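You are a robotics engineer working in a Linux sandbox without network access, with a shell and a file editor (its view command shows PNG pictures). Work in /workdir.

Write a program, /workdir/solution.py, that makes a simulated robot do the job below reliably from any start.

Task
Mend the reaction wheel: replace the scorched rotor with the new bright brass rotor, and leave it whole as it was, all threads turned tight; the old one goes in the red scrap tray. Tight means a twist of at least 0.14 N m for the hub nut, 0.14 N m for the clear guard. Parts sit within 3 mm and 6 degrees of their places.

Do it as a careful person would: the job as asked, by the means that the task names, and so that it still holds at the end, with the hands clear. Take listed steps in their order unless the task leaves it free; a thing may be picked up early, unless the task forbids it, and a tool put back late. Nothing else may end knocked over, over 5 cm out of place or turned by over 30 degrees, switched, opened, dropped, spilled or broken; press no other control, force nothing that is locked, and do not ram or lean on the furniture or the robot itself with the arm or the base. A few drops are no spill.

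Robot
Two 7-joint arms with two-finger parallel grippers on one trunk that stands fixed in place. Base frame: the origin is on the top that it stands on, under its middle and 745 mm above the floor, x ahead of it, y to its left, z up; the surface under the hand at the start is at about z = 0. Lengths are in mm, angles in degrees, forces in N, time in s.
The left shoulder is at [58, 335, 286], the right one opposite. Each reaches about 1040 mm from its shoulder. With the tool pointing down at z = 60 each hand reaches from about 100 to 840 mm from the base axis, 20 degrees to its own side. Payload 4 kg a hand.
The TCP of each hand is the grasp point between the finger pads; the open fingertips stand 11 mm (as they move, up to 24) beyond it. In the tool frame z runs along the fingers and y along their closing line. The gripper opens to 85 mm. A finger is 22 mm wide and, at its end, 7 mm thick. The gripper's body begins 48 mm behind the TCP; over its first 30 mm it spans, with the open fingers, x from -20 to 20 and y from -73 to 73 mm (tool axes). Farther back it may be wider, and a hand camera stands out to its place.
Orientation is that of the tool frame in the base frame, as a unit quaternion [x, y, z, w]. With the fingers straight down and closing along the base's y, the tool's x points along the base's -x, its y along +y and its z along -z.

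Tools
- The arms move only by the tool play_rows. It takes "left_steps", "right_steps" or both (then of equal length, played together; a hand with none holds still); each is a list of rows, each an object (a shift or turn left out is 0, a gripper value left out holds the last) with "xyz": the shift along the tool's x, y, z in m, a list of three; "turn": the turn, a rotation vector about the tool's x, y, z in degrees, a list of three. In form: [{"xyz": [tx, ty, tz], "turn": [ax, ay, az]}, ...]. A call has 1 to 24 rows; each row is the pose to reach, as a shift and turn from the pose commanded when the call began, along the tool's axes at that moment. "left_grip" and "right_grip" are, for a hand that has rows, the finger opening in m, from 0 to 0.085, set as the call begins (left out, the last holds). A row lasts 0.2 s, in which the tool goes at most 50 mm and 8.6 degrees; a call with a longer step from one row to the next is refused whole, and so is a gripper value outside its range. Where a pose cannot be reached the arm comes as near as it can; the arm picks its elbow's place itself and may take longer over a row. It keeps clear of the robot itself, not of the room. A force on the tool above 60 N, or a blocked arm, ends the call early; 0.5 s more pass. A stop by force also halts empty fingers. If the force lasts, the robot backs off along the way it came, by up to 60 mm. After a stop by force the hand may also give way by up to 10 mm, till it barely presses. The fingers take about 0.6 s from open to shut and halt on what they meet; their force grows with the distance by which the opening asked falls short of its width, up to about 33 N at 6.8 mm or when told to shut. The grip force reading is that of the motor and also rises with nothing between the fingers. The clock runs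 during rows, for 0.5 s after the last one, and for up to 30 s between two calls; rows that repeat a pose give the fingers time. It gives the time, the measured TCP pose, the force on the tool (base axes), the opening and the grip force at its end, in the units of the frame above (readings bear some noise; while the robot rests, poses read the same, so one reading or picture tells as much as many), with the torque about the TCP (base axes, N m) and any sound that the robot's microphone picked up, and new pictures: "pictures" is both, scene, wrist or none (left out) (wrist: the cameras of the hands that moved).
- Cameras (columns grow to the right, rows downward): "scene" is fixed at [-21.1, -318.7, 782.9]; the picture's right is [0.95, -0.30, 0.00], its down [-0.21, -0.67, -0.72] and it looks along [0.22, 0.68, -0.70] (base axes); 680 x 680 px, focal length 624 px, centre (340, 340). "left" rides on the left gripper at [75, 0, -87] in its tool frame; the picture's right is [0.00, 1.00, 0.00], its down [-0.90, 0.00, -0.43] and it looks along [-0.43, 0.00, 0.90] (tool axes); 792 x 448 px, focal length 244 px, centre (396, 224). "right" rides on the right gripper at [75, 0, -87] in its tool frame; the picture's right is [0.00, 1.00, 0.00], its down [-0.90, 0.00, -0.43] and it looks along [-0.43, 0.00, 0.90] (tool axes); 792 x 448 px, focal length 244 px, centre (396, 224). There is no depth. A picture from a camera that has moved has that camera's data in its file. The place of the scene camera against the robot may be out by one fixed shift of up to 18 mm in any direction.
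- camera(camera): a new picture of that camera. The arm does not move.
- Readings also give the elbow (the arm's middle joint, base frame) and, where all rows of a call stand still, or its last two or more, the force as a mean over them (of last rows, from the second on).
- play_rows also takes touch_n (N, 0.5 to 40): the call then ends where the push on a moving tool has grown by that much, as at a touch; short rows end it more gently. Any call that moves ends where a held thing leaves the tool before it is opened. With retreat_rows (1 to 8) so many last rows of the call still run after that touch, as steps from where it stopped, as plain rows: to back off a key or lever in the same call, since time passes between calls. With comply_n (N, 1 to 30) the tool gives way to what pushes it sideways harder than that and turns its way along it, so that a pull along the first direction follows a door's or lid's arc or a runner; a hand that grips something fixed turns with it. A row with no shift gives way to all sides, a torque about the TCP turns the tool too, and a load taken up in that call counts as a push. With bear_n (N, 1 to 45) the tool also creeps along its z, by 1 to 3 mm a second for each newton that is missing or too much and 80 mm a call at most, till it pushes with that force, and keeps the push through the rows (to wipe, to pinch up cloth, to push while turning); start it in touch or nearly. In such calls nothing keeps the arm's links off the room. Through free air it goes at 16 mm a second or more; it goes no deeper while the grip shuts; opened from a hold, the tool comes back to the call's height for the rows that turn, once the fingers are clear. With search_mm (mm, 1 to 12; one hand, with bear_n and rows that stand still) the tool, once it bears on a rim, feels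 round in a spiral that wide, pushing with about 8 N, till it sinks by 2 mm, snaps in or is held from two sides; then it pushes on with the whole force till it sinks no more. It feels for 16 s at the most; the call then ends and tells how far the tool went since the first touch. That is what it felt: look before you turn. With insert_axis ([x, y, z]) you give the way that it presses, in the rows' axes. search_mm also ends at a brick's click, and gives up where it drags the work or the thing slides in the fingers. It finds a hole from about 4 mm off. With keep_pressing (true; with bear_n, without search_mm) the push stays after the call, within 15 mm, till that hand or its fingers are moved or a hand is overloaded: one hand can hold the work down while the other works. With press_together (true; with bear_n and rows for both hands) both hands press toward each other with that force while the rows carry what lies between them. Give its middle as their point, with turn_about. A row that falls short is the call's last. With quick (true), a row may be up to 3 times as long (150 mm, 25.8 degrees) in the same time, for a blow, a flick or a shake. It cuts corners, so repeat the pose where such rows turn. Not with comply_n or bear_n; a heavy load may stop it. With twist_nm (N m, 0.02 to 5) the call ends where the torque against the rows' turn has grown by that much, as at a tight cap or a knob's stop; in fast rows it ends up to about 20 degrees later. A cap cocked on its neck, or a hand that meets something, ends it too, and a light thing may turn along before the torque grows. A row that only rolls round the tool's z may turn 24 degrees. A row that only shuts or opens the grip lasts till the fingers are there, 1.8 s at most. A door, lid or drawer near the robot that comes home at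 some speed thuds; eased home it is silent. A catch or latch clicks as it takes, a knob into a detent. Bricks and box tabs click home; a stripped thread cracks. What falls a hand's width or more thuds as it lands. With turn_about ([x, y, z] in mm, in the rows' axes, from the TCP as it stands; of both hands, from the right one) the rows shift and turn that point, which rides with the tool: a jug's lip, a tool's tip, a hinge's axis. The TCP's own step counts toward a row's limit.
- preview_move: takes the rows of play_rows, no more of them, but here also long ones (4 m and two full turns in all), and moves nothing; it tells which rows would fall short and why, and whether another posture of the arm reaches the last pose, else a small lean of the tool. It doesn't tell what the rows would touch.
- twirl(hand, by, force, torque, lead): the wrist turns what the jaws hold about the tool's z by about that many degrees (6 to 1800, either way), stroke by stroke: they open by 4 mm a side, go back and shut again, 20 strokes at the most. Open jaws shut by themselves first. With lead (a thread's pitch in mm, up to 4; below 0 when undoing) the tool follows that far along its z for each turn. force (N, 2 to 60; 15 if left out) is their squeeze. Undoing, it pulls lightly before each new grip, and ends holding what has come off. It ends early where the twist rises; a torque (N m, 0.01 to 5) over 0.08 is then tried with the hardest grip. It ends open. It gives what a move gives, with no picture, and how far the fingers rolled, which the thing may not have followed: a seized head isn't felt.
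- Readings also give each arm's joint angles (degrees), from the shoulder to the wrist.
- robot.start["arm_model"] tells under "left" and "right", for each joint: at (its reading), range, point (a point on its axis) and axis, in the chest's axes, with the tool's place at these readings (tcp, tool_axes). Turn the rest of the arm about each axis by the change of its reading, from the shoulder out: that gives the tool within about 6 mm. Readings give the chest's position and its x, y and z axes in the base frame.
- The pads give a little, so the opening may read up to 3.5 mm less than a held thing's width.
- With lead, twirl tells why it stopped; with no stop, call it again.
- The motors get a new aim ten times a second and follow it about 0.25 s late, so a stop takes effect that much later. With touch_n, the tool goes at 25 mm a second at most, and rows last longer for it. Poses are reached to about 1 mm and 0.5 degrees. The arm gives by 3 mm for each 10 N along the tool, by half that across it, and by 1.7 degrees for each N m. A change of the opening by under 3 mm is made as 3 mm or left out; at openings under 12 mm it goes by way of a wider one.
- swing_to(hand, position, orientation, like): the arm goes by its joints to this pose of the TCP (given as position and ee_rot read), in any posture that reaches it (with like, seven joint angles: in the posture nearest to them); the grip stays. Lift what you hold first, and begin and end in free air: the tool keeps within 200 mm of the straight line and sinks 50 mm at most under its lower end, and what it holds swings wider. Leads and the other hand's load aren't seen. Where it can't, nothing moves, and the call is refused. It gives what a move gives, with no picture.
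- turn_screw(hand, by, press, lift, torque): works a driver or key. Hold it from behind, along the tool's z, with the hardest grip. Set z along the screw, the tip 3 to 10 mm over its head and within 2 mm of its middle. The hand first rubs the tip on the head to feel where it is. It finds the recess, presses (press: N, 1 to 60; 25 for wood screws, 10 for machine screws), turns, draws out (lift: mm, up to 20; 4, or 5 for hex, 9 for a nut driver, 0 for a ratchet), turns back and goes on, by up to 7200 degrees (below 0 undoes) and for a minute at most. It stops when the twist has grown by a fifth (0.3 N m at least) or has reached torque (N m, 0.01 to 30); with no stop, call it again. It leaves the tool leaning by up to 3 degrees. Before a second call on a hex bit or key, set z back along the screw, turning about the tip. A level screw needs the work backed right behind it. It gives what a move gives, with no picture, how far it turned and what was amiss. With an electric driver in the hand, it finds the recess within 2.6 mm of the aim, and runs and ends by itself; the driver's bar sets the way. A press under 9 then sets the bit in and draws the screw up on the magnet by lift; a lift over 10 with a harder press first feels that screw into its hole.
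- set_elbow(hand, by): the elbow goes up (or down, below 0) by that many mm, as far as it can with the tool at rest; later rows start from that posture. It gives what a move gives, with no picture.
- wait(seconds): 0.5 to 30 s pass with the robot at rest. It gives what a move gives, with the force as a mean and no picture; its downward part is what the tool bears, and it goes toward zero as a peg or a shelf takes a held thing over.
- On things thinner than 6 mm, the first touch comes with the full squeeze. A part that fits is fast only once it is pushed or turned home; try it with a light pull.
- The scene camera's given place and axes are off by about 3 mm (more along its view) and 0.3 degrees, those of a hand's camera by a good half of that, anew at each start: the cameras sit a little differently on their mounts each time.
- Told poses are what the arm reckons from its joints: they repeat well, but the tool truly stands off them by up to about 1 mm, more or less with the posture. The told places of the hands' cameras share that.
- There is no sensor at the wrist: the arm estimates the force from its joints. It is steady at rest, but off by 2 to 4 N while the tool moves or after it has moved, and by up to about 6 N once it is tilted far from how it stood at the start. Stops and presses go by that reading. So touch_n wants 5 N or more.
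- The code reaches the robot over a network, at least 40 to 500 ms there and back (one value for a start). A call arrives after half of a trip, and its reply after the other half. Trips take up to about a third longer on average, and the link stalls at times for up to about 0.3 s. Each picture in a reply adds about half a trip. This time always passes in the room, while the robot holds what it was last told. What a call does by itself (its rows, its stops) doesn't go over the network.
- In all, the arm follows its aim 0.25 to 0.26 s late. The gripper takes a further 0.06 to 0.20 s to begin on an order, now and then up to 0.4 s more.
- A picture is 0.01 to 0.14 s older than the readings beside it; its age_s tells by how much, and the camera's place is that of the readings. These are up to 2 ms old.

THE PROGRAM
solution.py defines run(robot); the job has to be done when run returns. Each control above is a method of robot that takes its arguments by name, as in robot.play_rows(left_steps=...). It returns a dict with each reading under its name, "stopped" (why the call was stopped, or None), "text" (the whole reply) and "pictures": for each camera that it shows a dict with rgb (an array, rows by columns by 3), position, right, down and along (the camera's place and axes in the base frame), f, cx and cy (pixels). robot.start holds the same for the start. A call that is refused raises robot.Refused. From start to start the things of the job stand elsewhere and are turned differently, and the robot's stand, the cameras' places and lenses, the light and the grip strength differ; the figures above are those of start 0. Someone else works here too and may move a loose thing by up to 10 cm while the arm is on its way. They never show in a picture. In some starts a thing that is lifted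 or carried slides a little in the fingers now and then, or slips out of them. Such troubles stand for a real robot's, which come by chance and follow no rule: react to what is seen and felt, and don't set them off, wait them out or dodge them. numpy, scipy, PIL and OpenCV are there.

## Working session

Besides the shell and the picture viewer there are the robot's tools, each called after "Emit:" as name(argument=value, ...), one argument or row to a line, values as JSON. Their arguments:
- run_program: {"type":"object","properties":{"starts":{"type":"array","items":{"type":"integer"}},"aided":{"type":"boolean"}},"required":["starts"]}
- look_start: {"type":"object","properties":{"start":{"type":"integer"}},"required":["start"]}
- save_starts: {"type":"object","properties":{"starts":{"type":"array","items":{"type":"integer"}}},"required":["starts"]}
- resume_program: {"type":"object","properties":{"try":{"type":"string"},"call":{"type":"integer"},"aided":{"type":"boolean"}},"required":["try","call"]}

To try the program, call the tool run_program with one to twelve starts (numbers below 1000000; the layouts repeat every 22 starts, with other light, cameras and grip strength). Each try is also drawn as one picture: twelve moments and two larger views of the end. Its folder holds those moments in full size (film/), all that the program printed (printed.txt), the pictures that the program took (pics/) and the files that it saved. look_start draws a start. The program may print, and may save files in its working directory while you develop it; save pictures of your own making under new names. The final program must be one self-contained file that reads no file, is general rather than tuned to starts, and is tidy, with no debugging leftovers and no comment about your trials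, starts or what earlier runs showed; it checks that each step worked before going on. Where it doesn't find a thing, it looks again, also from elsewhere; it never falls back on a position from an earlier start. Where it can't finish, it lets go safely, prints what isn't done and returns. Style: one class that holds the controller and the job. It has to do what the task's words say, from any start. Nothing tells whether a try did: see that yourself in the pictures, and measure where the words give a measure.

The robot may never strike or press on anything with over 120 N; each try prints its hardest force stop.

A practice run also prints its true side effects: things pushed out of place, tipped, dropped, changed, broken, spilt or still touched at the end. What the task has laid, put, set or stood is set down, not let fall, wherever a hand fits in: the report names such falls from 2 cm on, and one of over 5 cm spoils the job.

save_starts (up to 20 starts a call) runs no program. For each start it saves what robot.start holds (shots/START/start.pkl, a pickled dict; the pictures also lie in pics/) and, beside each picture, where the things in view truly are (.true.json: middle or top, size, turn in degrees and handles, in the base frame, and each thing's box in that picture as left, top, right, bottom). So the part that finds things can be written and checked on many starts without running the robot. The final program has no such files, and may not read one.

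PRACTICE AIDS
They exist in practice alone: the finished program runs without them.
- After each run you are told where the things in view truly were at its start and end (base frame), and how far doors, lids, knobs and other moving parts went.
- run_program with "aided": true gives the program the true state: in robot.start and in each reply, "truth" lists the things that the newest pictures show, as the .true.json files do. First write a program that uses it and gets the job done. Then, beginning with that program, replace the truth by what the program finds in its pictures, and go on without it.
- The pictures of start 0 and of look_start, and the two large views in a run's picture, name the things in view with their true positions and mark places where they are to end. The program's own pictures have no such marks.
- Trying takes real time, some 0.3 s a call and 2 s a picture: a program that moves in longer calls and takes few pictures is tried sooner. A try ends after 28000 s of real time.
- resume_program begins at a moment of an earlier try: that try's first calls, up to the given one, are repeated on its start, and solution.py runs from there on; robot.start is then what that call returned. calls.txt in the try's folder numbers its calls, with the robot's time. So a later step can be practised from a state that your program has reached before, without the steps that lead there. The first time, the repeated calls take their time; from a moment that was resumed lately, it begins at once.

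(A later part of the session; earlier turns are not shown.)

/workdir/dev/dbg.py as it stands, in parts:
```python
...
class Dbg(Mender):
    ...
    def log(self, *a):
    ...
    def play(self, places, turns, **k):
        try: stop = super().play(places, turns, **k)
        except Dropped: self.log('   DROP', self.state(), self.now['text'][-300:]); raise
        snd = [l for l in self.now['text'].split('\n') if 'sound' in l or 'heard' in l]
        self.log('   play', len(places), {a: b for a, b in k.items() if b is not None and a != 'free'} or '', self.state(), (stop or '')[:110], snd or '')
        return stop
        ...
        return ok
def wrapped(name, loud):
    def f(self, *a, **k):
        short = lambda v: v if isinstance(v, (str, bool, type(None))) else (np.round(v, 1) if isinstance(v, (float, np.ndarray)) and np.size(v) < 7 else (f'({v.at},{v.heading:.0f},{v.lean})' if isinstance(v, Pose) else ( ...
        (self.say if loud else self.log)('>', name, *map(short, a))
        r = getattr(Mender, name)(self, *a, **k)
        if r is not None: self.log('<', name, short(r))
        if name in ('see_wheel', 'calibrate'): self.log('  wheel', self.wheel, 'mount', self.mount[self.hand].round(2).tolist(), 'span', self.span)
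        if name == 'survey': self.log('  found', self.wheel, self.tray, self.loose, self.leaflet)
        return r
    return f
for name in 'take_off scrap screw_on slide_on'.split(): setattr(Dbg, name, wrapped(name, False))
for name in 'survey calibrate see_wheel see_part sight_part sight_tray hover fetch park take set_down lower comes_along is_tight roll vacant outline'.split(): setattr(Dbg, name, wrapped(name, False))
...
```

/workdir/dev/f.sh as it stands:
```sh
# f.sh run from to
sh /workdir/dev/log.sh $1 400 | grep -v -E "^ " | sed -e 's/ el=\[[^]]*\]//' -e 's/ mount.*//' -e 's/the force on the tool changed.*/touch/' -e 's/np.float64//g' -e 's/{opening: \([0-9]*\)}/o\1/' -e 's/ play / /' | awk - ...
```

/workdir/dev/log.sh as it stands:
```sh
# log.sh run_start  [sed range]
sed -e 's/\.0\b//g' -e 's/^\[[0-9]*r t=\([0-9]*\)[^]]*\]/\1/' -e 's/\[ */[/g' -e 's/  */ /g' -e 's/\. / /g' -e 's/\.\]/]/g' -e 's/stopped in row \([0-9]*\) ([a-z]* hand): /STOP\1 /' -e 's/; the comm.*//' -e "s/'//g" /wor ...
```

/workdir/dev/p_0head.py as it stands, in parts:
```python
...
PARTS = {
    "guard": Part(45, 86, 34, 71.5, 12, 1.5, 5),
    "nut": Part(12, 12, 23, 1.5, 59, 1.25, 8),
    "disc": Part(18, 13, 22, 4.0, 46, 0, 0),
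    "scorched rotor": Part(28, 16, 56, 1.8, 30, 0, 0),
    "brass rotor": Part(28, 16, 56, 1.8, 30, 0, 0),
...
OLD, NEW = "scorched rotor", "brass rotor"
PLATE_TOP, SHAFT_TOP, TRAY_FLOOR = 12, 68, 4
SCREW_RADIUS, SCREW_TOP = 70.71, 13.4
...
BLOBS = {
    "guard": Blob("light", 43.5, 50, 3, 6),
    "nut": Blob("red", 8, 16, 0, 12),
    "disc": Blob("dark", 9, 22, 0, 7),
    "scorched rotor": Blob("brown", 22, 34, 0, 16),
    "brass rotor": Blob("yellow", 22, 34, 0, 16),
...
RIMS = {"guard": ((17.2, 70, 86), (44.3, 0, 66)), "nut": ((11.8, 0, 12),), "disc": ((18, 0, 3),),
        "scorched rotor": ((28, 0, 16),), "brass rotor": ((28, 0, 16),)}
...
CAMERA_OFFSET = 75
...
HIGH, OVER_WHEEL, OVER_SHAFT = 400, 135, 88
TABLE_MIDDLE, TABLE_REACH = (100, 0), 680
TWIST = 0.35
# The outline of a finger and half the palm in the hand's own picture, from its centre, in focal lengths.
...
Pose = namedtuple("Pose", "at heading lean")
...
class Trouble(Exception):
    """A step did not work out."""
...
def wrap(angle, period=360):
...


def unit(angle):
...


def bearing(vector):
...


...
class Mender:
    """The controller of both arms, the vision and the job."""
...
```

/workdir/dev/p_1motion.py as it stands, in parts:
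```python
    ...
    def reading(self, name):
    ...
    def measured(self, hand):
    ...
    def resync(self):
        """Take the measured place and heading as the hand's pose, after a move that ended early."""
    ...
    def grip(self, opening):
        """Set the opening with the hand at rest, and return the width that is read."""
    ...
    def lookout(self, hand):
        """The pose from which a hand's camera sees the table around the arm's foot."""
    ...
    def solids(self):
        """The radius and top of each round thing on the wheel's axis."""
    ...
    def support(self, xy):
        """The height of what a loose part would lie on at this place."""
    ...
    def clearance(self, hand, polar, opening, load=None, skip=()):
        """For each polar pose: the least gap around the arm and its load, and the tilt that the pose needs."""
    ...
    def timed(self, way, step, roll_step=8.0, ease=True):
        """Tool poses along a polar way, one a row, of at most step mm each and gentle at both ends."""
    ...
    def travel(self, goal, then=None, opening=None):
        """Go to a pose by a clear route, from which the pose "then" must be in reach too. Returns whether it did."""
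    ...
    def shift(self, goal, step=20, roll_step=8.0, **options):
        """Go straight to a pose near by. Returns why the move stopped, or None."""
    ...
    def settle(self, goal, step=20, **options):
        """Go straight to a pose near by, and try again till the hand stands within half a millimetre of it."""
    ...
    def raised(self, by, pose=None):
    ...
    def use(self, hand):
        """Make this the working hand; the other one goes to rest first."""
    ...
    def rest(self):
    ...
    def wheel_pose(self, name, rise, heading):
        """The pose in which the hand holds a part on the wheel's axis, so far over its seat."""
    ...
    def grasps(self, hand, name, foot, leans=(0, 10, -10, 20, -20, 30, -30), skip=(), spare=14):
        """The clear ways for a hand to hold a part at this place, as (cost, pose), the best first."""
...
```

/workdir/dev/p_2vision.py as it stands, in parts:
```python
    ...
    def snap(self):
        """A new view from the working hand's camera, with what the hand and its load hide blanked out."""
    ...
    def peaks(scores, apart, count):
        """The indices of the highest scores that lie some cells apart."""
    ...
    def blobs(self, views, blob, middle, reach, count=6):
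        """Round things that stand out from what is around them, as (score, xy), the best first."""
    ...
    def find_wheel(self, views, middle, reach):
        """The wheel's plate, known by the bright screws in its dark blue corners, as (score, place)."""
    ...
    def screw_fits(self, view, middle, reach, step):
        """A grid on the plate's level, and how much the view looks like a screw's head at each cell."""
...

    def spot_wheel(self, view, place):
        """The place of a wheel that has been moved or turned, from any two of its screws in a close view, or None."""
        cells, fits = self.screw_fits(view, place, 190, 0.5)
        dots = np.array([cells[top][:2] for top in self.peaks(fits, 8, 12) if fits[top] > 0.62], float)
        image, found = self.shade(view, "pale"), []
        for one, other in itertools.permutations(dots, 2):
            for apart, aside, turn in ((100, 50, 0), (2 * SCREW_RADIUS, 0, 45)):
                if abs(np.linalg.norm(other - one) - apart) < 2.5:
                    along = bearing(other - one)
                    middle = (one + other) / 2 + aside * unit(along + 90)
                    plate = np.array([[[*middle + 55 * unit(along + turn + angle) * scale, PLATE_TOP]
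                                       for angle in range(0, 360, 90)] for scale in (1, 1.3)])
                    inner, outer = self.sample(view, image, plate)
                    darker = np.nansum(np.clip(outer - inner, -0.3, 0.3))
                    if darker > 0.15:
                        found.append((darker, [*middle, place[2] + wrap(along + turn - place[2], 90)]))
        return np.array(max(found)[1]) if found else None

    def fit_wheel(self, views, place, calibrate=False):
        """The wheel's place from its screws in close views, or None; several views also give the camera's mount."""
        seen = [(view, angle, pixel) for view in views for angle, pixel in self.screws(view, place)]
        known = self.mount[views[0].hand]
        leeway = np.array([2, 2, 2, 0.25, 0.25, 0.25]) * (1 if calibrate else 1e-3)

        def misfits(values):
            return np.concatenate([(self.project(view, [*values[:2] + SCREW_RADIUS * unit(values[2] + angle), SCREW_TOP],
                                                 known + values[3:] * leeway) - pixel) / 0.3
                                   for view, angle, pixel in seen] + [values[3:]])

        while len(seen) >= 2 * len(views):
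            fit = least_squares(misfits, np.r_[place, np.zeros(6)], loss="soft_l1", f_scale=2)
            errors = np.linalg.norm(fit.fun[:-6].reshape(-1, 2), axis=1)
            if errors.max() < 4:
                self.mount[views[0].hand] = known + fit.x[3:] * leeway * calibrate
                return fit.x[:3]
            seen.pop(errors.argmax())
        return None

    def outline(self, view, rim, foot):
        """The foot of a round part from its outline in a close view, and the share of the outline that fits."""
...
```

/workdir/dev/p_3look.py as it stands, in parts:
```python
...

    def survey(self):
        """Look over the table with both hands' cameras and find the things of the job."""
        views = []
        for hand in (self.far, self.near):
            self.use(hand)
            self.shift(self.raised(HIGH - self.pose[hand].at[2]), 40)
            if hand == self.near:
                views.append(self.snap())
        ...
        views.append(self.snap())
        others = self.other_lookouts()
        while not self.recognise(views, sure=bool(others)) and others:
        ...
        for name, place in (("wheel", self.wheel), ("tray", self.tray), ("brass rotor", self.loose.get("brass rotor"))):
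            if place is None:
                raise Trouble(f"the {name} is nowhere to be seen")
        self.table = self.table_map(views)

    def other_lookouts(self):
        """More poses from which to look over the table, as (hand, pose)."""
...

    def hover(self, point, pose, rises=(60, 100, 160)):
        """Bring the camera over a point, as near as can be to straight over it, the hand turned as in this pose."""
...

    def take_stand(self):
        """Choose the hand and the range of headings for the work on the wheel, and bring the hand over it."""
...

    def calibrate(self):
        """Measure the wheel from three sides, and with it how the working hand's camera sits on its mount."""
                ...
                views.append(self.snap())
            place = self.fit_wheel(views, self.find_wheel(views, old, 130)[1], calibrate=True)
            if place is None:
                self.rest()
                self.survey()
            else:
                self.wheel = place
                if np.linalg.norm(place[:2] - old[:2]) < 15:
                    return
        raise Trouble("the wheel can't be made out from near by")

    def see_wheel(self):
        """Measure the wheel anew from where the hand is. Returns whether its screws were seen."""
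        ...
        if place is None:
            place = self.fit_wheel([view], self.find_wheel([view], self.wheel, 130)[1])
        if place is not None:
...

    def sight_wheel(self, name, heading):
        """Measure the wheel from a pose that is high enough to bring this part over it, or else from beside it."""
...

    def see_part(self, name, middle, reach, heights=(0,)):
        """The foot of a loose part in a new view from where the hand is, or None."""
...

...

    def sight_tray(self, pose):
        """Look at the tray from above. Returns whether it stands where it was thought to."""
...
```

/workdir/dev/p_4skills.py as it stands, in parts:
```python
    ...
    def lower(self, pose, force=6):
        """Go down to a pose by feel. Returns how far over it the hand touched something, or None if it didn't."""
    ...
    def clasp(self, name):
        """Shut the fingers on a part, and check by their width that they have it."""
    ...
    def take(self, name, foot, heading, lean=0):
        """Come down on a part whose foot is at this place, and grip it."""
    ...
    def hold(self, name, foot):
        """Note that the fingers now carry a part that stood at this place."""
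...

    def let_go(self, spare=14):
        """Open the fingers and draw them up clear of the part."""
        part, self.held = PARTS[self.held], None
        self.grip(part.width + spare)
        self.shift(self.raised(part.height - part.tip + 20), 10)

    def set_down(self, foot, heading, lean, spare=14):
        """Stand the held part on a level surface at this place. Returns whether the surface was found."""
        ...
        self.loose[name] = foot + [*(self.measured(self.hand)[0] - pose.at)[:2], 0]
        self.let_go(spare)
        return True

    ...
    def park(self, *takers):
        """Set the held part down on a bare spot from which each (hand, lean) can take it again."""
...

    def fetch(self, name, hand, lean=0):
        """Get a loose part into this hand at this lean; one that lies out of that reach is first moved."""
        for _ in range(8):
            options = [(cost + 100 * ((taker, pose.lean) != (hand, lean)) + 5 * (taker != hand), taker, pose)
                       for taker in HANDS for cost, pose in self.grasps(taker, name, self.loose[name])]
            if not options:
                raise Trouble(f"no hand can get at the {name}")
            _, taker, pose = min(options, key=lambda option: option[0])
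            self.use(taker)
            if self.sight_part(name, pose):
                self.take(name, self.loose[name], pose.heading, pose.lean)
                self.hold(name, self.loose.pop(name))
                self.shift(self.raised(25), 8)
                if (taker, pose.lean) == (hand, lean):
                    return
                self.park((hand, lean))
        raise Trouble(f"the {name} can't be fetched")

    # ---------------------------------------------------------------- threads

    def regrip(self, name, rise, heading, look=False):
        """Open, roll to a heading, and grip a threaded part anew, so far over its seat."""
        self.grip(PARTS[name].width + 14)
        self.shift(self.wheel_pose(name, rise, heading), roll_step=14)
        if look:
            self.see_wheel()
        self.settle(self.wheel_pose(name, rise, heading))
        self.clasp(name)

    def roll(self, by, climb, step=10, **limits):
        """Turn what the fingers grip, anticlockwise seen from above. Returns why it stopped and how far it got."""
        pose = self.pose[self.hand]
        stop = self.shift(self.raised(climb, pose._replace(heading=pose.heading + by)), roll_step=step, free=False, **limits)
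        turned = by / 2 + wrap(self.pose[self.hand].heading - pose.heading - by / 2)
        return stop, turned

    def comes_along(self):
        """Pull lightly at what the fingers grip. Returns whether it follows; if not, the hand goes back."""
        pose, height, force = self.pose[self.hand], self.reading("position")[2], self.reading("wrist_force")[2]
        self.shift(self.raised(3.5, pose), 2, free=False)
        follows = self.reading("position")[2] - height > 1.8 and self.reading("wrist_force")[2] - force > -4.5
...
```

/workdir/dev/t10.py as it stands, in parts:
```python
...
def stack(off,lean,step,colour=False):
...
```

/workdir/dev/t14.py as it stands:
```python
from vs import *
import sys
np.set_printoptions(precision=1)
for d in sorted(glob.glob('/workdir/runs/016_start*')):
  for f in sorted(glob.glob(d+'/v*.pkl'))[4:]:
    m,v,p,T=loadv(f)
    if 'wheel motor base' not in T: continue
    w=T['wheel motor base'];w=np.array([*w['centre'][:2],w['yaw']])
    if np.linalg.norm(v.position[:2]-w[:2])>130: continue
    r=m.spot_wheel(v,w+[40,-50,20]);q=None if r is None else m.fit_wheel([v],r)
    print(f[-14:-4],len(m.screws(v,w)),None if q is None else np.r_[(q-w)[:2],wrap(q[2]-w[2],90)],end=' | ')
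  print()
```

```bash
cd /workdir; python3 - <<'E'
s=open('dev/p_2vision.py').read()
a=s.index('    def spot_wheel(self'); b=s.index('    def fit_wheel')
s=s[:a]+'''    def spot_wheel(self, view, place):
        """The place of a wheel that was turned (two screws must show) or moved (three), in a close view, or None."""
        cells, fits = self.screw_fits(view, place, 190, 0.5)
        dots = np.array([cells[top][:2] for top in self.peaks(fits, 8, 12) if fits[top] > 0.62], float)
        found = []
        for one, other in itertools.permutations(dots, 2):
            for apart, aside, turn in ((100, 50, 0), (2 * SCREW_RADIUS, 0, 45)):
                if abs(np.linalg.norm(other - one) - apart) < 2.5:
                    along = bearing(other - one)
                    middle = (one + other) / 2 + aside * unit(along + 90)
                    corners = middle + SCREW_RADIUS * unit(along + turn + np.arange(45, 360, 90))
                    count = np.sum(np.linalg.norm(corners[:, None] - dots, axis=-1).min(1) < 3)
                    if count > 2 or np.linalg.norm(middle - place[:2]) < 15:
                        found.append((count, [*middle, place[2] + wrap(along + turn - place[2], 90)]))
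        return np.array(max(found)[1]) if found else None

'''+s[b:]
s=s.replace('''        seen = [(view, angle, pixel) for view in views for angle''','''        if place is None:
            return None
        seen = [(view, angle, pixel) for view in views for angle''')
open('dev/p_2vision.py','w').write(s)

s=open('dev/p_3look.py').read()
a=s.index('    def survey(self'); b=s.index('        others = self.other_lookouts()')
s=s[:a]+'''    def overview(self):
        """Views of the whole table from both hands' cameras."""
        views = []
        for hand in (self.far, self.near):
            self.use(hand)
            if hand == self.near and self.wheel is None:
                views.append(self.snap())
            if self.travel(self.lookout(hand), opening=85):
                views.append(self.snap())
        self.rest()
        return views + [self.snap()]

    def survey(self):
        """Look over the table and find the things of the job."""
        for self.hand in (self.near, self.far):
            self.shift(self.raised(HIGH - self.pose[self.hand].at[2]), 40)
        views = self.overview()
'''+s[b:]
s=s.replace('''            place = self.fit_wheel(views, self.find_wheel(views, old, 130)[1], calibrate=True)
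            if place is None:
                self.rest()
                self.survey()
            else:
                self.wheel = place
                if np.linalg.norm(place[:2] - old[:2]) < 15:
                    return
''','''            rough = next((place for place in (self.spot_wheel(view, old) for view in views) if place is not None), None)
            place = self.fit_wheel(views, rough, calibrate=True)
            if place is None:
                self.wheel = self.find_wheel(self.overview(), TABLE_MIDDLE, TABLE_REACH)[1]
            else:
                self.wheel = place
                if np.linalg.norm(place[:2] - old[:2]) < 15:
                    return
''')
s=s.replace('self.fit_wheel([view], self.find_wheel([view], self.wheel, 130)[1])','self.fit_wheel([view], self.spot_wheel(view, self.wheel))')
a=s.index('    def see_part(self'); b=s.index('    def sight_tray')
s=s[:a]+'''    def see_part(self, name, middle, heights):
        """The foot of a part at one of these heights or on the wheel's axis, in a new view from here, or None."""
        view, blob, feet = self.snap(), BLOBS[name], []
        for height in heights:
            found = self.blobs([view], blob._replace(foot=blob.foot + height, top=blob.top + height), middle, 140, count=3)
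            feet += [np.r_[xy, height] for score, xy in found if score > 0.08 and self.support(xy) == height]
        if len(heights) > 1:
            feet.append(np.r_[self.wheel[:2], PARTS[name].seat + PARTS[name].thread])
        others = [foot for other, foot in self.loose.items() if other != name]
        fits = [self.outline(view, rim, foot) for foot in feet for rim in RIMS[name]
                if all(np.linalg.norm(foot[:2] - other[:2]) > 15 for other in others)]
        foot, share = max(fits, key=lambda fit: fit[1], default=(None, 0))
        return foot if share > 0.6 else None

    def sight_part(self, name, pose):
        """Look at a loose part from close above. Returns whether it lies where it was thought to."""
        old = self.loose[name]
        foot = self.see_part(name, old, [old[2]]) if self.hover(old, pose) else None
        if foot is None:
            self.seek(name)
            return False
        self.loose[name] = foot
        return np.linalg.norm(foot - old) < 12

    def look_down(self, point, turn):
        """Bring either hand's camera high over a point, turned so far from its arm's direction."""
        for hand in sorted(HANDS, key=lambda hand: hand != self.hand):
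            pose = Pose(np.array([*point[:2], 0]), bearing(point[:2] - self.shoulder[hand][:2]) + turn, 0)
            if next(self.hovers(hand, point, pose, (150, 220)), None):
                self.use(hand)
                if self.hover(point, pose, (150, 220)):
                    return True
        return False

    def guesses(self, name):
        """Places at which a lost part may be: where it was last, then wherever the whole table shows its like."""
        yield self.loose[name]
        yield from (xy for _, xy in self.blobs(self.overview(), BLOBS[name], TABLE_MIDDLE, TABLE_REACH, count=4))

    def seek(self, name):
        """Find a part that isn't where it was: it lies loose somewhere, or has gone onto the shaft."""
        heights = sorted({0, TRAY_FLOOR, PLATE_TOP, *(top for _, top in self.solids())})
        for guess in self.guesses(name):
            for turn in (0, 70, -70):
                foot = self.see_part(name, guess, heights) if self.look_down(guess, turn) else None
                if foot is not None:
                    self.loose[name] = foot
                    if np.linalg.norm(foot[:2] - self.wheel[:2]) < 4 and foot[2] == PARTS[name].seat + PARTS[name].thread:
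                        self.mounted(name)
                    return
        raise Trouble(f"the {name} is nowhere to be seen")

'''+s[b:]
a=s.index('    def hover(self'); b=s.index('    def take_stand')
s=s[:a]+'''    def hovers(self, hand, point, pose, rises):
        """Clear poses that bring the camera over a point, so far higher than this pose, the straightest first."""
        for rise, back in itertools.product(rises, (CAMERA_OFFSET, CAMERA_OFFSET / 2, 0)):
            goal = Pose(np.array([*point[:2] - back * unit(pose.heading), pose.at[2] + rise]), pose.heading, pose.lean)
            polar = self.polar(hand, goal)
            gap, tilt = self.clearance(hand, polar, PARTS[self.held].width if self.held else 85, self.held)
            if gap[0] > (10 if back else 2) and abs(tilt[0]) < 12 and abs(polar[3]) < 160:
                yield goal

    def hover(self, point, pose, rises=(60, 100, 160)):
        """Bring the camera over a point. Returns whether there was a way."""
        return any(self.travel(goal, opening=None if self.held else 85) for goal in self.hovers(self.hand, point, pose, rises))

'''+s[b:]
open('dev/p_3look.py','w').write(s)

s=open('dev/p_4skills.py').read()
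a=s.index('    def fetch(self')
s=s[:a]+'''    def fetch(self, name, hand, lean=0):
        """Get a loose part into this hand at this lean; one that lies out of that reach is first moved.

        Returns False if the part turns out to be on the shaft.
        """
        for _ in range(8):
            if name not in self.loose:
                return False
            options = [(cost + 100 * ((taker, pose.lean) != (hand, lean)) + 5 * (taker != hand), taker, pose)
                       for taker in HANDS for cost, pose in self.grasps(taker, name, self.loose[name])]
            if not options:
                raise Trouble(f"no hand can get at the {name}")
            _, taker, pose = min(options, key=lambda option: option[0])
            self.use(taker)
            if self.sight_part(name, pose):
                self.take(name, self.loose[name], pose.heading, pose.lean)
                self.hold(name, self.loose.pop(name))
                self.shift(self.raised(25), 8)
                if (taker, pose.lean) == (hand, lean):
                    return True
                self.park((hand, lean))
        raise Trouble(f"the {name} can't be fetched")

    # ---------------------------------------------------------------- threads

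    def regrip(self, name, heading, look=False):
        """Open, roll to a heading, and grip a threaded part anew."""
        self.grip(PARTS[name].width + 14)
        self.shift(self.wheel_pose(name, self.rise[name], heading), roll_step=14)
        if look:
            self.see_wheel()
        self.settle(self.wheel_pose(name, self.rise[name], heading))
        self.clasp(name)

    def roll(self, name, by, step=10, press=0, **limits):
        """Turn the gripped part along its thread, undoing for a positive angle. Returns why it stopped and the angle.

        The wheel stands loose on the table: the hand presses it down, by so many mm, to keep it from turning along.
        """
        part = PARTS[name]
        if press:
            self.shift(self.raised(-press), 2, free=False)
        pose = self.pose[self.hand]
        climb = part.pitch * by / 360 + (0 if press else 0.4)
        stop = self.shift(self.raised(climb, pose._replace(heading=pose.heading + by)), roll_step=step, free=False, **limits)
        turned = by / 2 + wrap(self.pose[self.hand].heading - pose.heading - by / 2)
        self.rise[name] = float(np.clip(self.rise[name] + part.pitch * turned / 360, 0, part.thread))
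        return stop, turned

    def comes_along(self, by=3.5):
        """Pull lightly at what the fingers grip. Returns whether it follows; if not, the hand goes back."""
        pose, height = self.pose[self.hand], self.reading("position")[2]
        self.shift(self.raised(by, pose), 2, free=False)
        follows = self.reading("position")[2] - height > 2
        if not follows:
            self.shift(pose, 2, free=False)
        return follows

    def unscrew(self, name):
        """Undo a threaded part, stroke by stroke, till it is free in the fingers."""
        part, (low, high) = PARTS[name], self.span
        self.take(name, np.array([*self.wheel[:2], part.seat + self.rise[name]]), low)
        self.tight.discard(name)
        for stroke in range(int(1.6 * 360 * part.thread / part.pitch / (high - low))):
            if stroke:
                self.regrip(name, low, look=stroke % 3 == 1)
            self.roll(name, high - low, press=0 if self.rise[name] else PRESS)
            if self.rise[name] > 0.8 * part.thread and self.comes_along():
                return
        self.grip(part.width + 14)
        raise Trouble(f"the {name} doesn't come off")

    def start_thread(self, name):
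        """Set the held part on its thread and turn it till it is caught."""
        part, (low, high) = PARTS[name], self.span
        self.bring_over_shaft(name, high)
        touch = self.lower(self.wheel_pose(name, part.thread - 5, high))
        if touch is None or touch > 5 + 10:
            raise Trouble(f"the {name} didn't meet its thread")
        self.rise[name] = part.thread
        self.roll(name, low - high, press=1.5)
        if self.comes_along(5):
            raise Trouble(f"the {name} didn't catch its thread")
        self.mounted(name, self.rise[name])
        self.grip(part.width + 14)

    def tighten(self, name):
        """Turn a threaded part home, stroke by stroke."""
        part, (low, high) = PARTS[name], self.span
        climb = part.pitch * (high - low) / 360
        for stroke in range(int(1.6 * part.thread / climb)):
            self.regrip(name, high, look=stroke % 3 == 0)
            stop, _ = self.roll(name, low - high, 10 if self.rise[name] > 2 * climb else 5, PRESS, twist_nm=TWIST)
            if stop and self.is_tight(name):
                self.tight.add(name)
                self.rise[name] = 0.0
                self.draw_back(name)
                return
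        self.draw_back(name)
        raise Trouble(f"the {name} doesn't get tight")

    def is_tight(self, name):
        """Grip a threaded part anew and turn it slowly. Returns whether it stands against the twist at once."""
        self.regrip(name, np.mean(self.span))
        stop, turned = self.roll(name, -24, 1, PRESS, twist_nm=TWIST)
        return stop is not None and turned > -15

    # ---------------------------------------------------------------- the shaft

    def mounted(self, name, rise=None):
        """Note that a part is now on the wheel; a threaded one stands so far over its seat."""
        self.held = None
        self.loose.pop(name, None)
        self.stack.append(name)
        if PARTS[name].thread:
            self.rise[name] = PARTS[name].thread if rise is None else rise

    def bring_over_shaft(self, name, heading):
        """Bring the held part onto the wheel's axis, a little over the shaft's end."""
        self.sight_wheel(name, heading)
        pose = self.wheel_pose(name, OVER_SHAFT - PARTS[name].seat, heading)
        if not self.travel(pose):
            raise Trouble("there is no clear way to the wheel")
        start = PARTS[name].seat + PARTS[name].thread if PARTS[name].thread else SHAFT_TOP
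        self.settle(self.raised(start + 13 - OVER_SHAFT, pose), 8)

    def feel_for_hole(self):
        """Bear on the shaft's end and feel round till the held part slips over it."""
        at, turn = self.aim[self.hand]
        self.play(np.array([at, at]), Rotation.concatenate([turn, turn]), free=False, bear_n=10, search_mm=3)
        self.aim[self.hand] = self.measured(self.hand)
        self.resync()

    def slide_on(self, name):
        """Put the held part on the shaft, and let it down to its seat."""
        heading = np.mean(self.span)
        self.bring_over_shaft(name, heading)
        seated = self.wheel_pose(name, 0, heading)
        self.lower(self.raised(-5, seated))
        if self.reading("position")[2] > seated.at[2] + 10:
            self.feel_for_hole()
        if not -4 < self.reading("position")[2] - seated.at[2] < 10:
            raise Trouble(f"the {name} doesn't go on the shaft")
        self.mounted(name)
        self.draw_back(name)

    def take_off(self, name):
        """Take the topmost part off the wheel."""
        part = PARTS[name]
        heading = self.span[0] if part.thread else np.mean(self.span)
        self.sight_wheel(name, heading)
        if part.thread:
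            self.unscrew(name)
        else:
            self.take(name, np.array([*self.wheel[:2], part.seat]), heading)
        self.hold(name, np.array([*self.wheel[:2], 0]))
        self.stack.remove(name)
        heading = self.pose[self.hand].heading
        self.shift(self.wheel_pose(name, OVER_SHAFT - part.seat, heading), 5 if name == "guard" else 2.5, free=False)
'''
s=s.replace('''    def let_go(self, spare=14):
        """Open the fingers and draw them up clear of the part."""
        part, self.held = PARTS[self.held], None
''','''    def draw_back(self, name, spare=14):
        """Open the fingers and draw them up clear of a part."""
        part, self.held = PARTS[name], None
''').replace('self.let_go(spare)','self.draw_back(name, spare)')
open('dev/p_4skills.py','w').write(s)
s=open('dev/p_0head.py').read()
s=s.replace('TWIST = 0.35','''# The twist (N m) at which a thread is left, and how far the hand presses down while it turns.
TWIST, PRESS = 0.35, 3''')
open('dev/p_0head.py','w').write(s)
E
cat > dev/p_5job.py <<'E'

    # ---------------------------------------------------------------- the job

    def scrapped(self):
        return OLD in self.loose and self.loose[OLD][2] == TRAY_FLOOR

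    def scrap(self):
        """Lay the old rotor in the middle of the tray."""
        for _ in range(5):
            foot = np.array([*self.tray[:2], TRAY_FLOOR])
            options = [(cost + 8 * ((hand, pose.lean) != (self.hand, self.pose[self.hand].lean)), hand, pose)
                       for hand in HANDS for cost, pose in self.grasps(hand, OLD, foot, spare=8)]
            if not options:
                raise Trouble("no hand can get into the tray")
            _, hand, pose = min(options, key=lambda option: option[0])
            if self.held and (hand, pose.lean) != (self.hand, self.pose[self.hand].lean):
                self.park((hand, pose.lean))
            if not self.held and not self.fetch(OLD, hand, pose.lean):
                return
            if self.sight_tray(pose) and self.set_down(np.array([*self.tray[:2], TRAY_FLOOR]), pose.heading, pose.lean, 8):
                self.sight_part(OLD, pose)
                return
        raise Trouble(f"the {OLD} can't be laid in the tray")

    def left_to_do(self):
        """What isn't done yet, in the order of the work."""
        items = [] if self.scrapped() else [f"the {OLD} isn't in the tray"]
        for name in (NEW, "disc", "nut", "guard"):
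            if name not in self.stack or OLD in self.stack:
                items.append(f"the {name} isn't mounted")
            elif PARTS[name].thread and name not in self.tight:
                items.append(f"the {name} isn't tight")
        return items

    def step(self):
        """Do the next step that the wheel's state calls for."""
        top = self.stack[-1] if self.stack else None
        if self.main is None:
            self.survey()
            self.calibrate()
        elif OLD in self.stack:
            self.take_off(top)
            self.scrap() if top == OLD else self.park()
        elif not self.scrapped():
            self.scrap()
        elif top in self.rise and top not in self.tight:
            self.sight_wheel(top, self.span[1])
            self.take(top, np.array([*self.wheel[:2], PARTS[top].seat + self.rise[top]]), self.span[1])
            self.tighten(top)
        else:
            name = (NEW, "disc", "nut", "guard")[len(self.stack)]
            if self.fetch(name, self.main):
                if PARTS[name].thread:
                    self.start_thread(name)
                    self.tighten(name)
                else:
                    self.slide_on(name)

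    def recover(self, trouble):
        """Get the hand free and clear after a step that went wrong."""
        name = self.held
        if isinstance(trouble, Dropped):
            self.held = None
            self.loose[name] = np.r_[self.pose[self.hand].at[:2], 0]
            self.shift(self.raised(40))
            self.seek(name)
        elif name:
            self.shift(self.raised(max(OVER_SHAFT + 25 - self.pose[self.hand].at[2], 10)), 5)
            self.park()
        else:
            self.shift(self.raised(max(OVER_WHEEL - self.pose[self.hand].at[2], 0)), 10)

    def mend(self):
        trouble, setbacks = None, 0
        while (trouble or self.left_to_do()) and setbacks < 14:
            try:
                self.recover(trouble) if trouble else self.step()
                trouble = None
            except Trouble as setback:
                print("Setback:", setback)
                trouble, setbacks = setback, setbacks + 1
        self.rest()
        print("Not done: " + "; ".join(self.left_to_do()) if self.left_to_do() else "The wheel is mended.")


def run(robot):
    Mender(robot).mend()
E
python3 - <<'E'
s=open('/workdir/dev/dbg.py').read()
s=s.replace("take_off scrap screw_on slide_on","take_off scrap start_thread tighten slide_on seek recover feel_for_hole")
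s=s.replace("snd = [l for l in self.now['text'].split('\\n') if 'sound' in l or 'heard' in l]","snd = [l for l in self.now['text'].split('\\n') if not l.startswith(('time', 'left', 'right', 'chest', 'stopped in'))and l]")
s=s.replace("def wrapped(","""    def probe(self, name, sign, limit, why):
        self.log('PROBE', name, why)
        self.shift(self.raised(-PRESS), 2, free=False)
        t0 = self.reading('wrist_torque')[2]; done = 0; out = []
        while done < limit:
            p = self.pose[self.hand]; d = 2 if abs(self.reading('wrist_torque')[2] - t0) > 0.1 or sign > 0 else 4
            Mender.play(self, *self.timed([self.polar(self.hand, p), self.polar(self.hand, p._replace(heading=p.heading + sign * d))], 20, 1, ease=False), free=False)
            self.pose[self.hand] = p._replace(heading=p.heading + sign * d); done += d
            out.append(f"{done}:{self.reading('wrist_torque')[2] - t0:.2f}")
            if abs(self.reading('wrist_torque')[2] - t0) > 0.45: break
        t1 = self.reading('wrist_torque')[2]; w = self.reading('gripper_width'); self.grip(PARTS[name].width + 14)
        self.log('PROBED', ' '.join(out), 'w', w, 'release drop', round(t1 - self.reading('wrist_torque')[2], 2)); self.snap()
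        return done
    def probing(self):
        return PROBE and any(np.linalg.norm(self.wheel[:2] - xy) < 25 for xy in PROBE)
    def unscrew(self, name):
        if self.probing() and not self.rise[name]:
            self.take(name, np.array([*self.wheel[:2], PARTS[name].seat]), self.span[0]); self.probe(name, 1, 40, 'first undo'); self.draw_back(name)
        return Mender.unscrew(self, name)
    def tighten(self, name):
        Mender.tighten(self, name)
        if self.probing():
            self.snap(); self.take(name, np.array([*self.wheel[:2], PARTS[name].seat]), np.mean(self.span)); self.probe(name, 1, 50, 'undo mine')
            self.regrip(name, self.span[1]); self.probe(name, -1, 90, 'tighten again'); self.draw_back(name)
PROBE = [(140, 85), (358, 367)]
def wrapped(""").replace("take_off scrap start_thread tighten","take_off scrap start_thread")
open('/workdir/dev/dbg.py','w').write(s)
E
sh dev/build.sh dev/dbg.py; cd dev; python3 t14.py | grep -o -E "None|\[ *-?[0-9][0-9]+\.[^]]*\]" | sort | uniq -c
```

```text
1332 solution.py
     35 None
```

```bash
cd /workdir/dev; wc -l p_*.py dbg.py; sed -i 's/w+\[40,-50,20\]/w+[4,-5,20]/' t14.py; python3 t14.py | grep -o -E "None|\[ *-?[0-9][0-9]+\.[^]]*\]" | sort | uniq -c
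```

```text
  118 p_0head.py
  365 p_1motion.py
  258 p_2vision.py
  183 p_3look.py
  245 p_4skills.py
   87 p_5job.py
   76 dbg.py
 1332 total
      1 None
```

Emit:
run_program(
  starts=[5,16,1,17,10,2],
  aided=true,
)

```text
start 5: the program ran to its end; ended at 633 s after 428 calls; force stops 4, the hardest at 69 N; side effects: rw nut is still touched; picture: runs/017_start5/film.png
truly, at the start (base frame, mm): wheel motor base middle [140.0, 85.0, 34.0], turned -70.0 degrees; bright brass rotor middle [55.0, 203.0, 8.0], turned -16.0 degrees; encoder disc middle [140.0, 85.0, 52.0], turned -70.0 degrees; clear guard middle [140.0, 85.0, 55.0], turned -70.0 degrees; scorched rotor middle [140.0, 85.0, 38.0], turned -70.0 degrees; scrap top [284.0, 310.0, 4.0], turned -105.0 degrees; leaflet middle [393.0, 18.0, 133.0], turned -132.0 degrees; red scrap tray middle [284.0, 310.0, 15.0], turned -105.0 degrees
truly, at the end (base frame, mm): wheel motor base middle [60.0, 637.0, 359.0], turned 68.0 degrees; bright brass rotor middle [55.0, 203.0, 8.0], turned -16.0 degrees; encoder disc middle [60.0, 638.0, 378.0], turned 110.0 degrees; hub nut middle [60.0, 639.0, 397.0], turned -67.0 degrees; clear guard middle [68.0, -220.0, 43.0], turned -113.0 degrees; scorched rotor middle [60.0, 638.0, 363.0], turned 74.0 degrees; scrap top [288.0, 346.0, 4.0], turned -109.0 degrees; leaflet middle [428.0, -18.0, 133.0], turned -125.0 degrees
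Setback: there is no free spot for the nut
Setback: the arm met something on its way
Setback: the arm met something on its way
Setback: there is no free spot for the nut
Setback: the arm met something on its way
Setback: the arm met something on its way
Setback: there is no free spot for the nut
Setback: there is no free spot for the nut
Setback: there is no free spot for the nut
Setback: there is no free spot for the nut
Setback: there is no free spot for the nut
Setback: there is no free spot for the nut
Setback: there is no free spot for the nut
Setback: there is no free spot for the nut
Not done: the scorched rotor isn't in the tray; the brass rotor isn't mounted; the disc isn't mounted; the nut isn't mounted; the guard isn't mounted
[t=633] end

start 16: the program ran to its end; ended at 1569 s after 993 calls; force stops 1, the hardest at 66 N; side effects: none; picture: runs/017_start16/film.png
truly, at the start (base frame, mm): wheel motor base middle [358.0, 367.0, 34.0], turned -162.0 degrees; bright brass rotor middle [175.0, 240.0, 8.0], turned -117.0 degrees; encoder disc middle [358.0, 367.0, 52.0], turned -162.0 degrees; hub nut middle [358.0, 367.0, 65.0], turned -162.0 degrees; clear guard middle [358.0, 367.0, 55.0], turned -162.0 degrees; scorched rotor middle [358.0, 367.0, 38.0], turned -162.0 degrees; scrap top [309.0, 598.0, 4.0], turned -104.0 degrees; leaflet middle [508.0, 171.0, 133.0], turned -142.0 degrees; red scrap tray middle [309.0, 598.0, 15.0], turned -104.0 degrees
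truly, at the end (base frame, mm): wheel motor base middle [412.0, 254.0, 34.0], turned 125.0 degrees; bright brass rotor middle [412.0, 253.0, 38.0], turned -110.0 degrees; encoder disc middle [412.0, 254.0, 52.0], turned -116.0 degrees; hub nut middle [412.0, 254.0, 65.0], turned 133.0 degrees; clear guard middle [115.0, -227.0, 44.0], turned 88.0 degrees; scorched rotor middle [301.0, 606.0, 12.0], turned 151.0 degrees; scrap top [304.0, 607.0, 4.0], turned -106.0 degrees; window sash middle [379.0, -474.0, 720.0], turned to 0.0 degrees (shut 0.0, open 80.0)
truly, parts that move: window sash turns from 0 (shut) to 80 (open) degrees: 0 at the start, 0 to 0 on the way, 0 at the end
Setback: there is no free spot for the nut
Setback: the scorched rotor is nowhere to be seen
Setback: the brass rotor left the fingers
Setback: the nut didn't meet its thread
Setback: the guard left the fingers
Setback: the guard is nowhere to be seen
Setback: the guard is nowhere to be seen
Setback: the guard is nowhere to be seen
Setback: the guard is nowhere to be seen
Setback: the guard is nowhere to be seen
Setback: the guard is nowhere to be seen
Setback: the guard is nowhere to be seen
Setback: the guard is nowhere to be seen
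Setback: the guard is nowhere to be seen
Not done: the guard isn't mounted
[t=1568] end

start 1: the program ran to its end; ended at 832 s after 513 calls; force stops 5, the hardest at 73 N; side effects: none; picture: runs/017_start1/film.png
truly, at the start (base frame, mm): wheel motor base middle [249.0, 186.0, 34.0], turned -112.0 degrees; bright brass rotor middle [29.0, 200.0, 8.0], turned 84.0 degrees; encoder disc middle [249.0, 186.0, 52.0], turned -112.0 degrees; hub nut middle [249.0, 186.0, 65.0], turned -112.0 degrees; clear guard middle [249.0, 186.0, 55.0], turned -112.0 degrees; scorched rotor middle [249.0, 186.0, 38.0], turned -112.0 degrees; scrap top [371.0, 427.0, 4.0], turned -118.0 degrees; leaflet middle [383.0, -12.0, 133.0], turned -126.0 degrees; red scrap tray middle [371.0, 427.0, 15.0], turned -118.0 degrees
truly, at the end (base frame, mm): wheel motor base middle [144.0, -43.0, 34.0], turned 178.0 degrees; bright brass rotor middle [29.0, 200.0, 8.0], turned 84.0 degrees; encoder disc middle [144.0, -43.0, 52.0], turned -179.0 degrees; hub nut middle [144.0, -43.0, 72.0], turned -44.0 degrees; clear guard middle [94.0, 64.0, 43.0], turned -78.0 degrees; scorched rotor middle [144.0, -43.0, 38.0], turned 169.0 degrees; scrap top [372.0, 458.0, 4.0], turned -110.0 degrees; leaflet middle [402.0, -27.0, 133.0], turned -128.0 degrees
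Setback: the nut left the fingers
Setback: there is no free spot for the disc
Setback: the disc left the fingers
Setback: the disc is nowhere to be seen
Setback: the wheel isn't where it was
Setback: the wheel isn't where it was
Setback: the wheel isn't where it was
Setback: the wheel isn't where it was
Setback: the wheel isn't where it was
Setback: the wheel isn't where it was
Setback: the wheel isn't where it was
Setback: the wheel isn't where it was
Setback: the wheel isn't where it was
Setback: the wheel isn't where it was
Not done: the scorched rotor isn't in the tray; the brass rotor isn't mounted; the disc isn't mounted; the nut isn't mounted; the guard isn't mounted
[t=832] end

start 17: the program ran to its end; ended at 1130 s after 633 calls; force stops 0; side effects: none; picture: runs/017_start17/film.png
truly, at the start (base frame, mm): wheel motor base middle [243.0, 153.0, 34.0], turned -116.0 degrees; bright brass rotor middle [93.0, -20.0, 8.0], turned -10.0 degrees; encoder disc middle [243.0, 153.0, 52.0], turned -116.0 degrees; clear guard middle [243.0, 153.0, 55.0], turned -116.0 degrees; scorched rotor middle [243.0, 153.0, 38.0], turned -116.0 degrees; scrap top [70.0, 134.0, 4.0], turned 103.0 degrees; leaflet middle [492.0, 202.0, 133.0], turned -88.0 degrees; microfibre cloth middle [450.0, 949.0, 223.0], its own corners [[610.0, 1123.0, 223.0], [287.0, 1108.0, 224.0], [296.0, 785.0, 223.0], [618.0, 800.0, 225.0]], 100% lying open; top tool chest drawer middle [344.0, 950.0, 112.0], slid to 0.0 (shut 0.0, open 375.0); red scrap tray middle [70.0, 134.0, 15.0], turned 103.0 degrees
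truly, at the end (base frame, mm): wheel motor base middle [239.0, 153.0, 34.0], turned -125.0 degrees; bright brass rotor middle [239.0, 153.0, 38.0], turned 143.0 degrees; encoder disc middle [239.0, 154.0, 52.0], turned -117.0 degrees; hub nut middle [239.0, 153.0, 65.0], turned -57.0 degrees; clear guard middle [239.0, 153.0, 55.0], turned 3.0 degrees; scorched rotor middle [69.0, 133.0, 12.0], turned -126.0 degrees; scrap top [70.0, 134.0, 4.0], turned 103.0 degrees; bronze filter middle [355.0, -405.0, 22.0], turned -90.0 degrees
truly, parts that move: top tool chest drawer slides from 0 (shut) to 375 (open) mm: 0 at the start, 0 to 0 on the way, 0 at the end
Setback: the scorched rotor is nowhere to be seen
Setback: the fingers didn't get the disc
The wheel is mended.
[t=1130] end

start 10: the program ran to its end; ended at 578 s after 452 calls; force stops 1, the hardest at 66 N; side effects: none; picture: runs/017_start10/film.png
truly, at the start (base frame, mm): wheel motor base middle [1.0, -583.0, 34.0], turned 104.0 degrees; bright brass rotor middle [239.0, -321.0, 8.0], turned 146.0 degrees; encoder disc middle [1.0, -583.0, 52.0], turned 104.0 degrees; clear guard middle [1.0, -583.0, 55.0], turned 104.0 degrees; scorched rotor middle [1.0, -583.0, 38.0], turned 104.0 degrees; scrap top [161.0, -551.0, 4.0], turned 83.0 degrees; red scrap tray middle [161.0, -551.0, 15.0], turned 83.0 degrees
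truly, at the end (base frame, mm): wheel motor base middle [-164.0, -734.0, 34.0], turned -60.0 degrees; bright brass rotor middle [239.0, -321.0, 8.0], turned 146.0 degrees; encoder disc middle [-164.0, -734.0, 52.0], turned -9.0 degrees; hub nut middle [36.0, -694.0, 6.0], turned -116.0 degrees; clear guard middle [226.0, -755.0, 43.0], turned 103.0 degrees; scorched rotor middle [-164.0, -734.0, 38.0], turned -58.0 degrees; scrap top [164.0, -542.0, 4.0], turned 84.0 degrees; red scrap tray middle [164.0, -542.0, 15.0], turned 84.0 degrees
Setback: there is no free spot for the nut
Setback: the arm met something on its way
Setback: the wheel isn't where it was
Setback: the wheel isn't where it was
Setback: the wheel isn't where it was
Setback: the wheel isn't where it was
Setback: the wheel isn't where it was
Setback: the wheel isn't where it was
Setback: the wheel isn't where it was
Setback: the wheel isn't where it was
Setback: the wheel isn't where it was
Setback: the wheel isn't where it was
Setback: the wheel isn't where it was
Setback: the wheel isn't where it was
Not done: the scorched rotor isn't in the tray; the brass rotor isn't mounted; the disc isn't mounted; the nut isn't mounted; the guard isn't mounted
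[t=578] end

start 2: the program ran to its end; ended at 925 s after 566 calls; force stops 0; side effects: none; picture: runs/017_start2/film.png
truly, at the start (base frame, mm): wheel motor base middle [53.0, -179.0, 34.0], turned 92.0 degrees; bright brass rotor middle [170.0, -223.0, 8.0], turned -48.0 degrees; encoder disc middle [53.0, -179.0, 52.0], turned 92.0 degrees; hub nut middle [53.0, -179.0, 65.0], turned 92.0 degrees; clear guard middle [53.0, -179.0, 55.0], turned 92.0 degrees; scorched rotor middle [53.0, -179.0, 38.0], turned 92.0 degrees; scrap top [208.0, -478.0, 4.0], turned 67.0 degrees; red scrap tray middle [208.0, -478.0, 15.0], turned 67.0 degrees
truly, at the end (base frame, mm): wheel motor base middle [50.0, -187.0, 34.0], turned 94.0 degrees; bright brass rotor middle [170.0, -223.0, 8.0], turned -48.0 degrees; encoder disc middle [-56.0, -253.0, 6.0], turned 178.0 degrees; hub nut middle [216.0, -125.0, 6.0], turned 176.0 degrees; clear guard middle [184.0, -13.0, 43.0], turned -107.0 degrees; scorched rotor middle [205.0, -473.0, 12.0], turned 110.0 degrees; scrap top [208.0, -478.0, 4.0], turned 67.0 degrees; red scrap tray middle [208.0, -478.0, 15.0], turned 67.0 degrees
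Setback: the fingers didn't get the scorched rotor
Setback: the fingers didn't get the scorched rotor
Setback: the fingers didn't get the scorched rotor
Setback: the fingers didn't get the scorched rotor
Setback: the fingers didn't get the scorched rotor
Setback: the fingers didn't get the scorched rotor
Setback: the fingers didn't get the scorched rotor
Setback: the fingers didn't get the scorched rotor
Setback: the fingers didn't get the scorched rotor
Setback: the fingers didn't get the scorched rotor
Setback: the fingers didn't get the scorched rotor
Setback: the fingers didn't get the scorched rotor
Setback: the fingers didn't get the scorched rotor
Setback: the fingers didn't get the scorched rotor
Not done: the scorched rotor isn't in the tray; the brass rotor isn't mounted; the disc isn't mounted; the nut isn't mounted; the guard isn't mounted
[t=924] end
```

```bash
cd /workdir; for s in 5 16 1 10 17 2; do echo == $s; sh dev/f.sh 017_start$s 0 2000 | grep -B4 -E "comes_along" | grep -E "^[0-9]+ (1[0-9]|2|3) [lr] |< comes" | sed -e 's/p=\[[-0-9. ]* \([0-9.]*\) *\]/z=\1/' -e 's/ Tz.*//' -e 's/ h=[-0-9]*//' -e 's/F=\[[^ ]* [^ ]* /Fz=/' -e 's/< comes_along//' | awk '{printf "%s; ", $0} /True|False/{print ""}' | head -14; done; grep -h PROBE runs/017_start{5,16}/log.txt | cut -c1-600
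```

```text
== 5
170 18 l z=111.5 Fz=1.7]; 171 2 l z=114.3 Fz=-0.3]; 171  True; 
362 18 l z=91.2 Fz=2.5]; 363 2 l z=92.5 Fz=-8.2]; 364 2 l z=91.1 Fz=2 ]; 364  False; 
377 18 l z=91.3 Fz=-2.3]; 378 2 l z=93.9 Fz=-9.4]; 378  True; 
== 16
169 18 l z=111.1 Fz=0.2]; 170 2 l z=115.1 Fz=-1.1]; 170  True; 
385 18 l z=91.4 Fz=-0.2]; 386 2 l z=91.4 Fz=-9.5]; 387 2 l z=91.5 Fz=-0.3]; 387  False; 
399 18 l z=91.3 Fz=-4.1]; 400 2 l z=93.7 Fz=-10.9]; 400  True; 
845 18 l z=91.7 Fz=3.9]; 847 3 l z=91.7 Fz=-8 ]; 848 3 l z=91.7 Fz=3.4]; 848  False; 
== 1
141 18 l z=111.5 Fz=0 ]; 142 2 l z=111.7 Fz=-10.3]; 143 2 l z=111.6 Fz=-0.8]; 143  False; 
157 18 l z=111.5 Fz=0.8]; 158 2 l z=114.9 Fz=-0.6]; 158  True; 
351 18 l z=90.9 Fz=1.1]; 353 2 l z=93.4 Fz=-9.1]; 353  True; 
== 10
140 18 r z=111.2 Fz=-0.7]; 141 2 r z=111.7 Fz=-9.8]; 142 2 r z=111.3 Fz=-0.3]; 142  False; 
153 18 r z=111.7 Fz=0.4]; 154 2 r z=115.3 Fz=-1.8]; 154  True; 
320 18 r z=91.1 Fz=0.4]; 321 2 r z=92.4 Fz=-10 ]; 322 2 r z=91.2 Fz=-0.7]; 322  False; 
334 18 r z=91.9 Fz=0 ]; 335 2 r z=94.2 Fz=-10.5]; 335  True; 
== 17
128 18 l z=111.6 Fz=-0.3]; 129 2 l z=111.9 Fz=-10.1]; 130 2 l z=111.6 Fz=-1.3]; 130  False; 
141 18 l z=112.1 Fz=-0.5]; 142 2 l z= Fz=-0.5]; 142  True; 
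322 18 l z= Fz=-4.3]; 323 2 l z= Fz=-10.1]; 324 2 l z=90.9 Fz=-6.3]; 324  False; 
337 18 l z=91.6 Fz=0 ]; 338 2 l z=92.3 Fz=-9.5]; 340 2 l z=91.7 Fz=-3.8]; 340  False; 
352 18 l z=92.5 Fz=-0.2]; 353 2 l z=96.5 Fz=-0.7]; 353  True; 
719 18 l z=90.1 Fz=4.8]; 720 3 l z=90.5 Fz=-10.5]; 721 3 l z= Fz=3.5]; 721  False; 
1007 18 l z=110.9 Fz=4.2]; 1008 3 l z=111.5 Fz=-11.1]; 1009 3 l z= Fz=3.6]; 1009  False; 
== 2
168 12 l z=110.9 Fz=0.4]; 169 2 l z=111.9 Fz=-8.1]; 170 2 l z= Fz=-3.6]; 170  False; 
180 12 l z=111.6 Fz=0.2]; 182 2 l z=111.7 Fz=-9.2]; 183 2 l z=111.5 Fz=0.6]; 183  False; 
192 12 l z=112.2 Fz=0.3]; 193 2 l z=115.4 Fz=-1.1]; 193  True; 
432 12 l z=90.8 Fz=0.4]; 433 2 l z=92.3 Fz=-7.9]; 434 2 l z=90.7 Fz=-7.5]; 434  False; 
446 12 l z=91.4 Fz=0.3]; 447 2 l z=91.6 Fz=-9.1]; 448 2 l z=91.6 Fz=-0.8]; 448  False; 
460 12 l z=91.4 Fz=-1.5]; 461 2 l z=92.8 Fz=-6.3]; 462 2 l z=91.3 Fz=-4.1]; 462  False; 
473 12 l z=92.6 Fz=-1.4]; 474 2 l z=95.8 Fz=-2 ]; 474  True; 
[78r t=58.1] PROBE guard first undo
[134r t=85.4] PROBED 2:-0.26 4:-0.26 6:-0.23 8:-0.20 10:-0.22 12:-0.16 14:-0.15 16:-0.05 18:-0.02 20:-0.02 22:0.03 24:0.02 26:0.04 28:0.12 30:0.13 32:0.13 34:0.07 36:0.04 38:0.00 40:-0.02 w 34.0 release drop -0.03
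[280r t=201.4] PROBE nut first undo
[291r t=207.8] PROBED 2:-0.31 4:-0.42 6:-0.53 w 22.1 release drop -0.23
[76r t=55.1] PROBE guard first undo
[136r t=82.1] PROBED 2:-0.21 4:-0.04 6:0.07 8:0.00 10:0.04 12:-0.01 14:-0.04 16:-0.07 18:0.04 20:-0.06 22:0.00 24:-0.03 26:-0.04 28:0.09 30:0.07 32:0.09 34:0.06 36:0.03 38:0.18 40:0.03 w 33.6 release drop 0.0
[290r t=202.8] PROBE nut first undo
[350r t=229.6] PROBED 2:-0.22 4:-0.12 6:0.02 8:0.04 10:0.02 12:-0.03 14:-0.15 16:-0.15 18:-0.29 20:-0.17 22:-0.14 24:-0.20 26:-0.22 28:-0.09 30:-0.09 32:-0.13 34:0.04 36:-0.04 38:0.02 40:0.12 w 22.3 release drop -0.06
```

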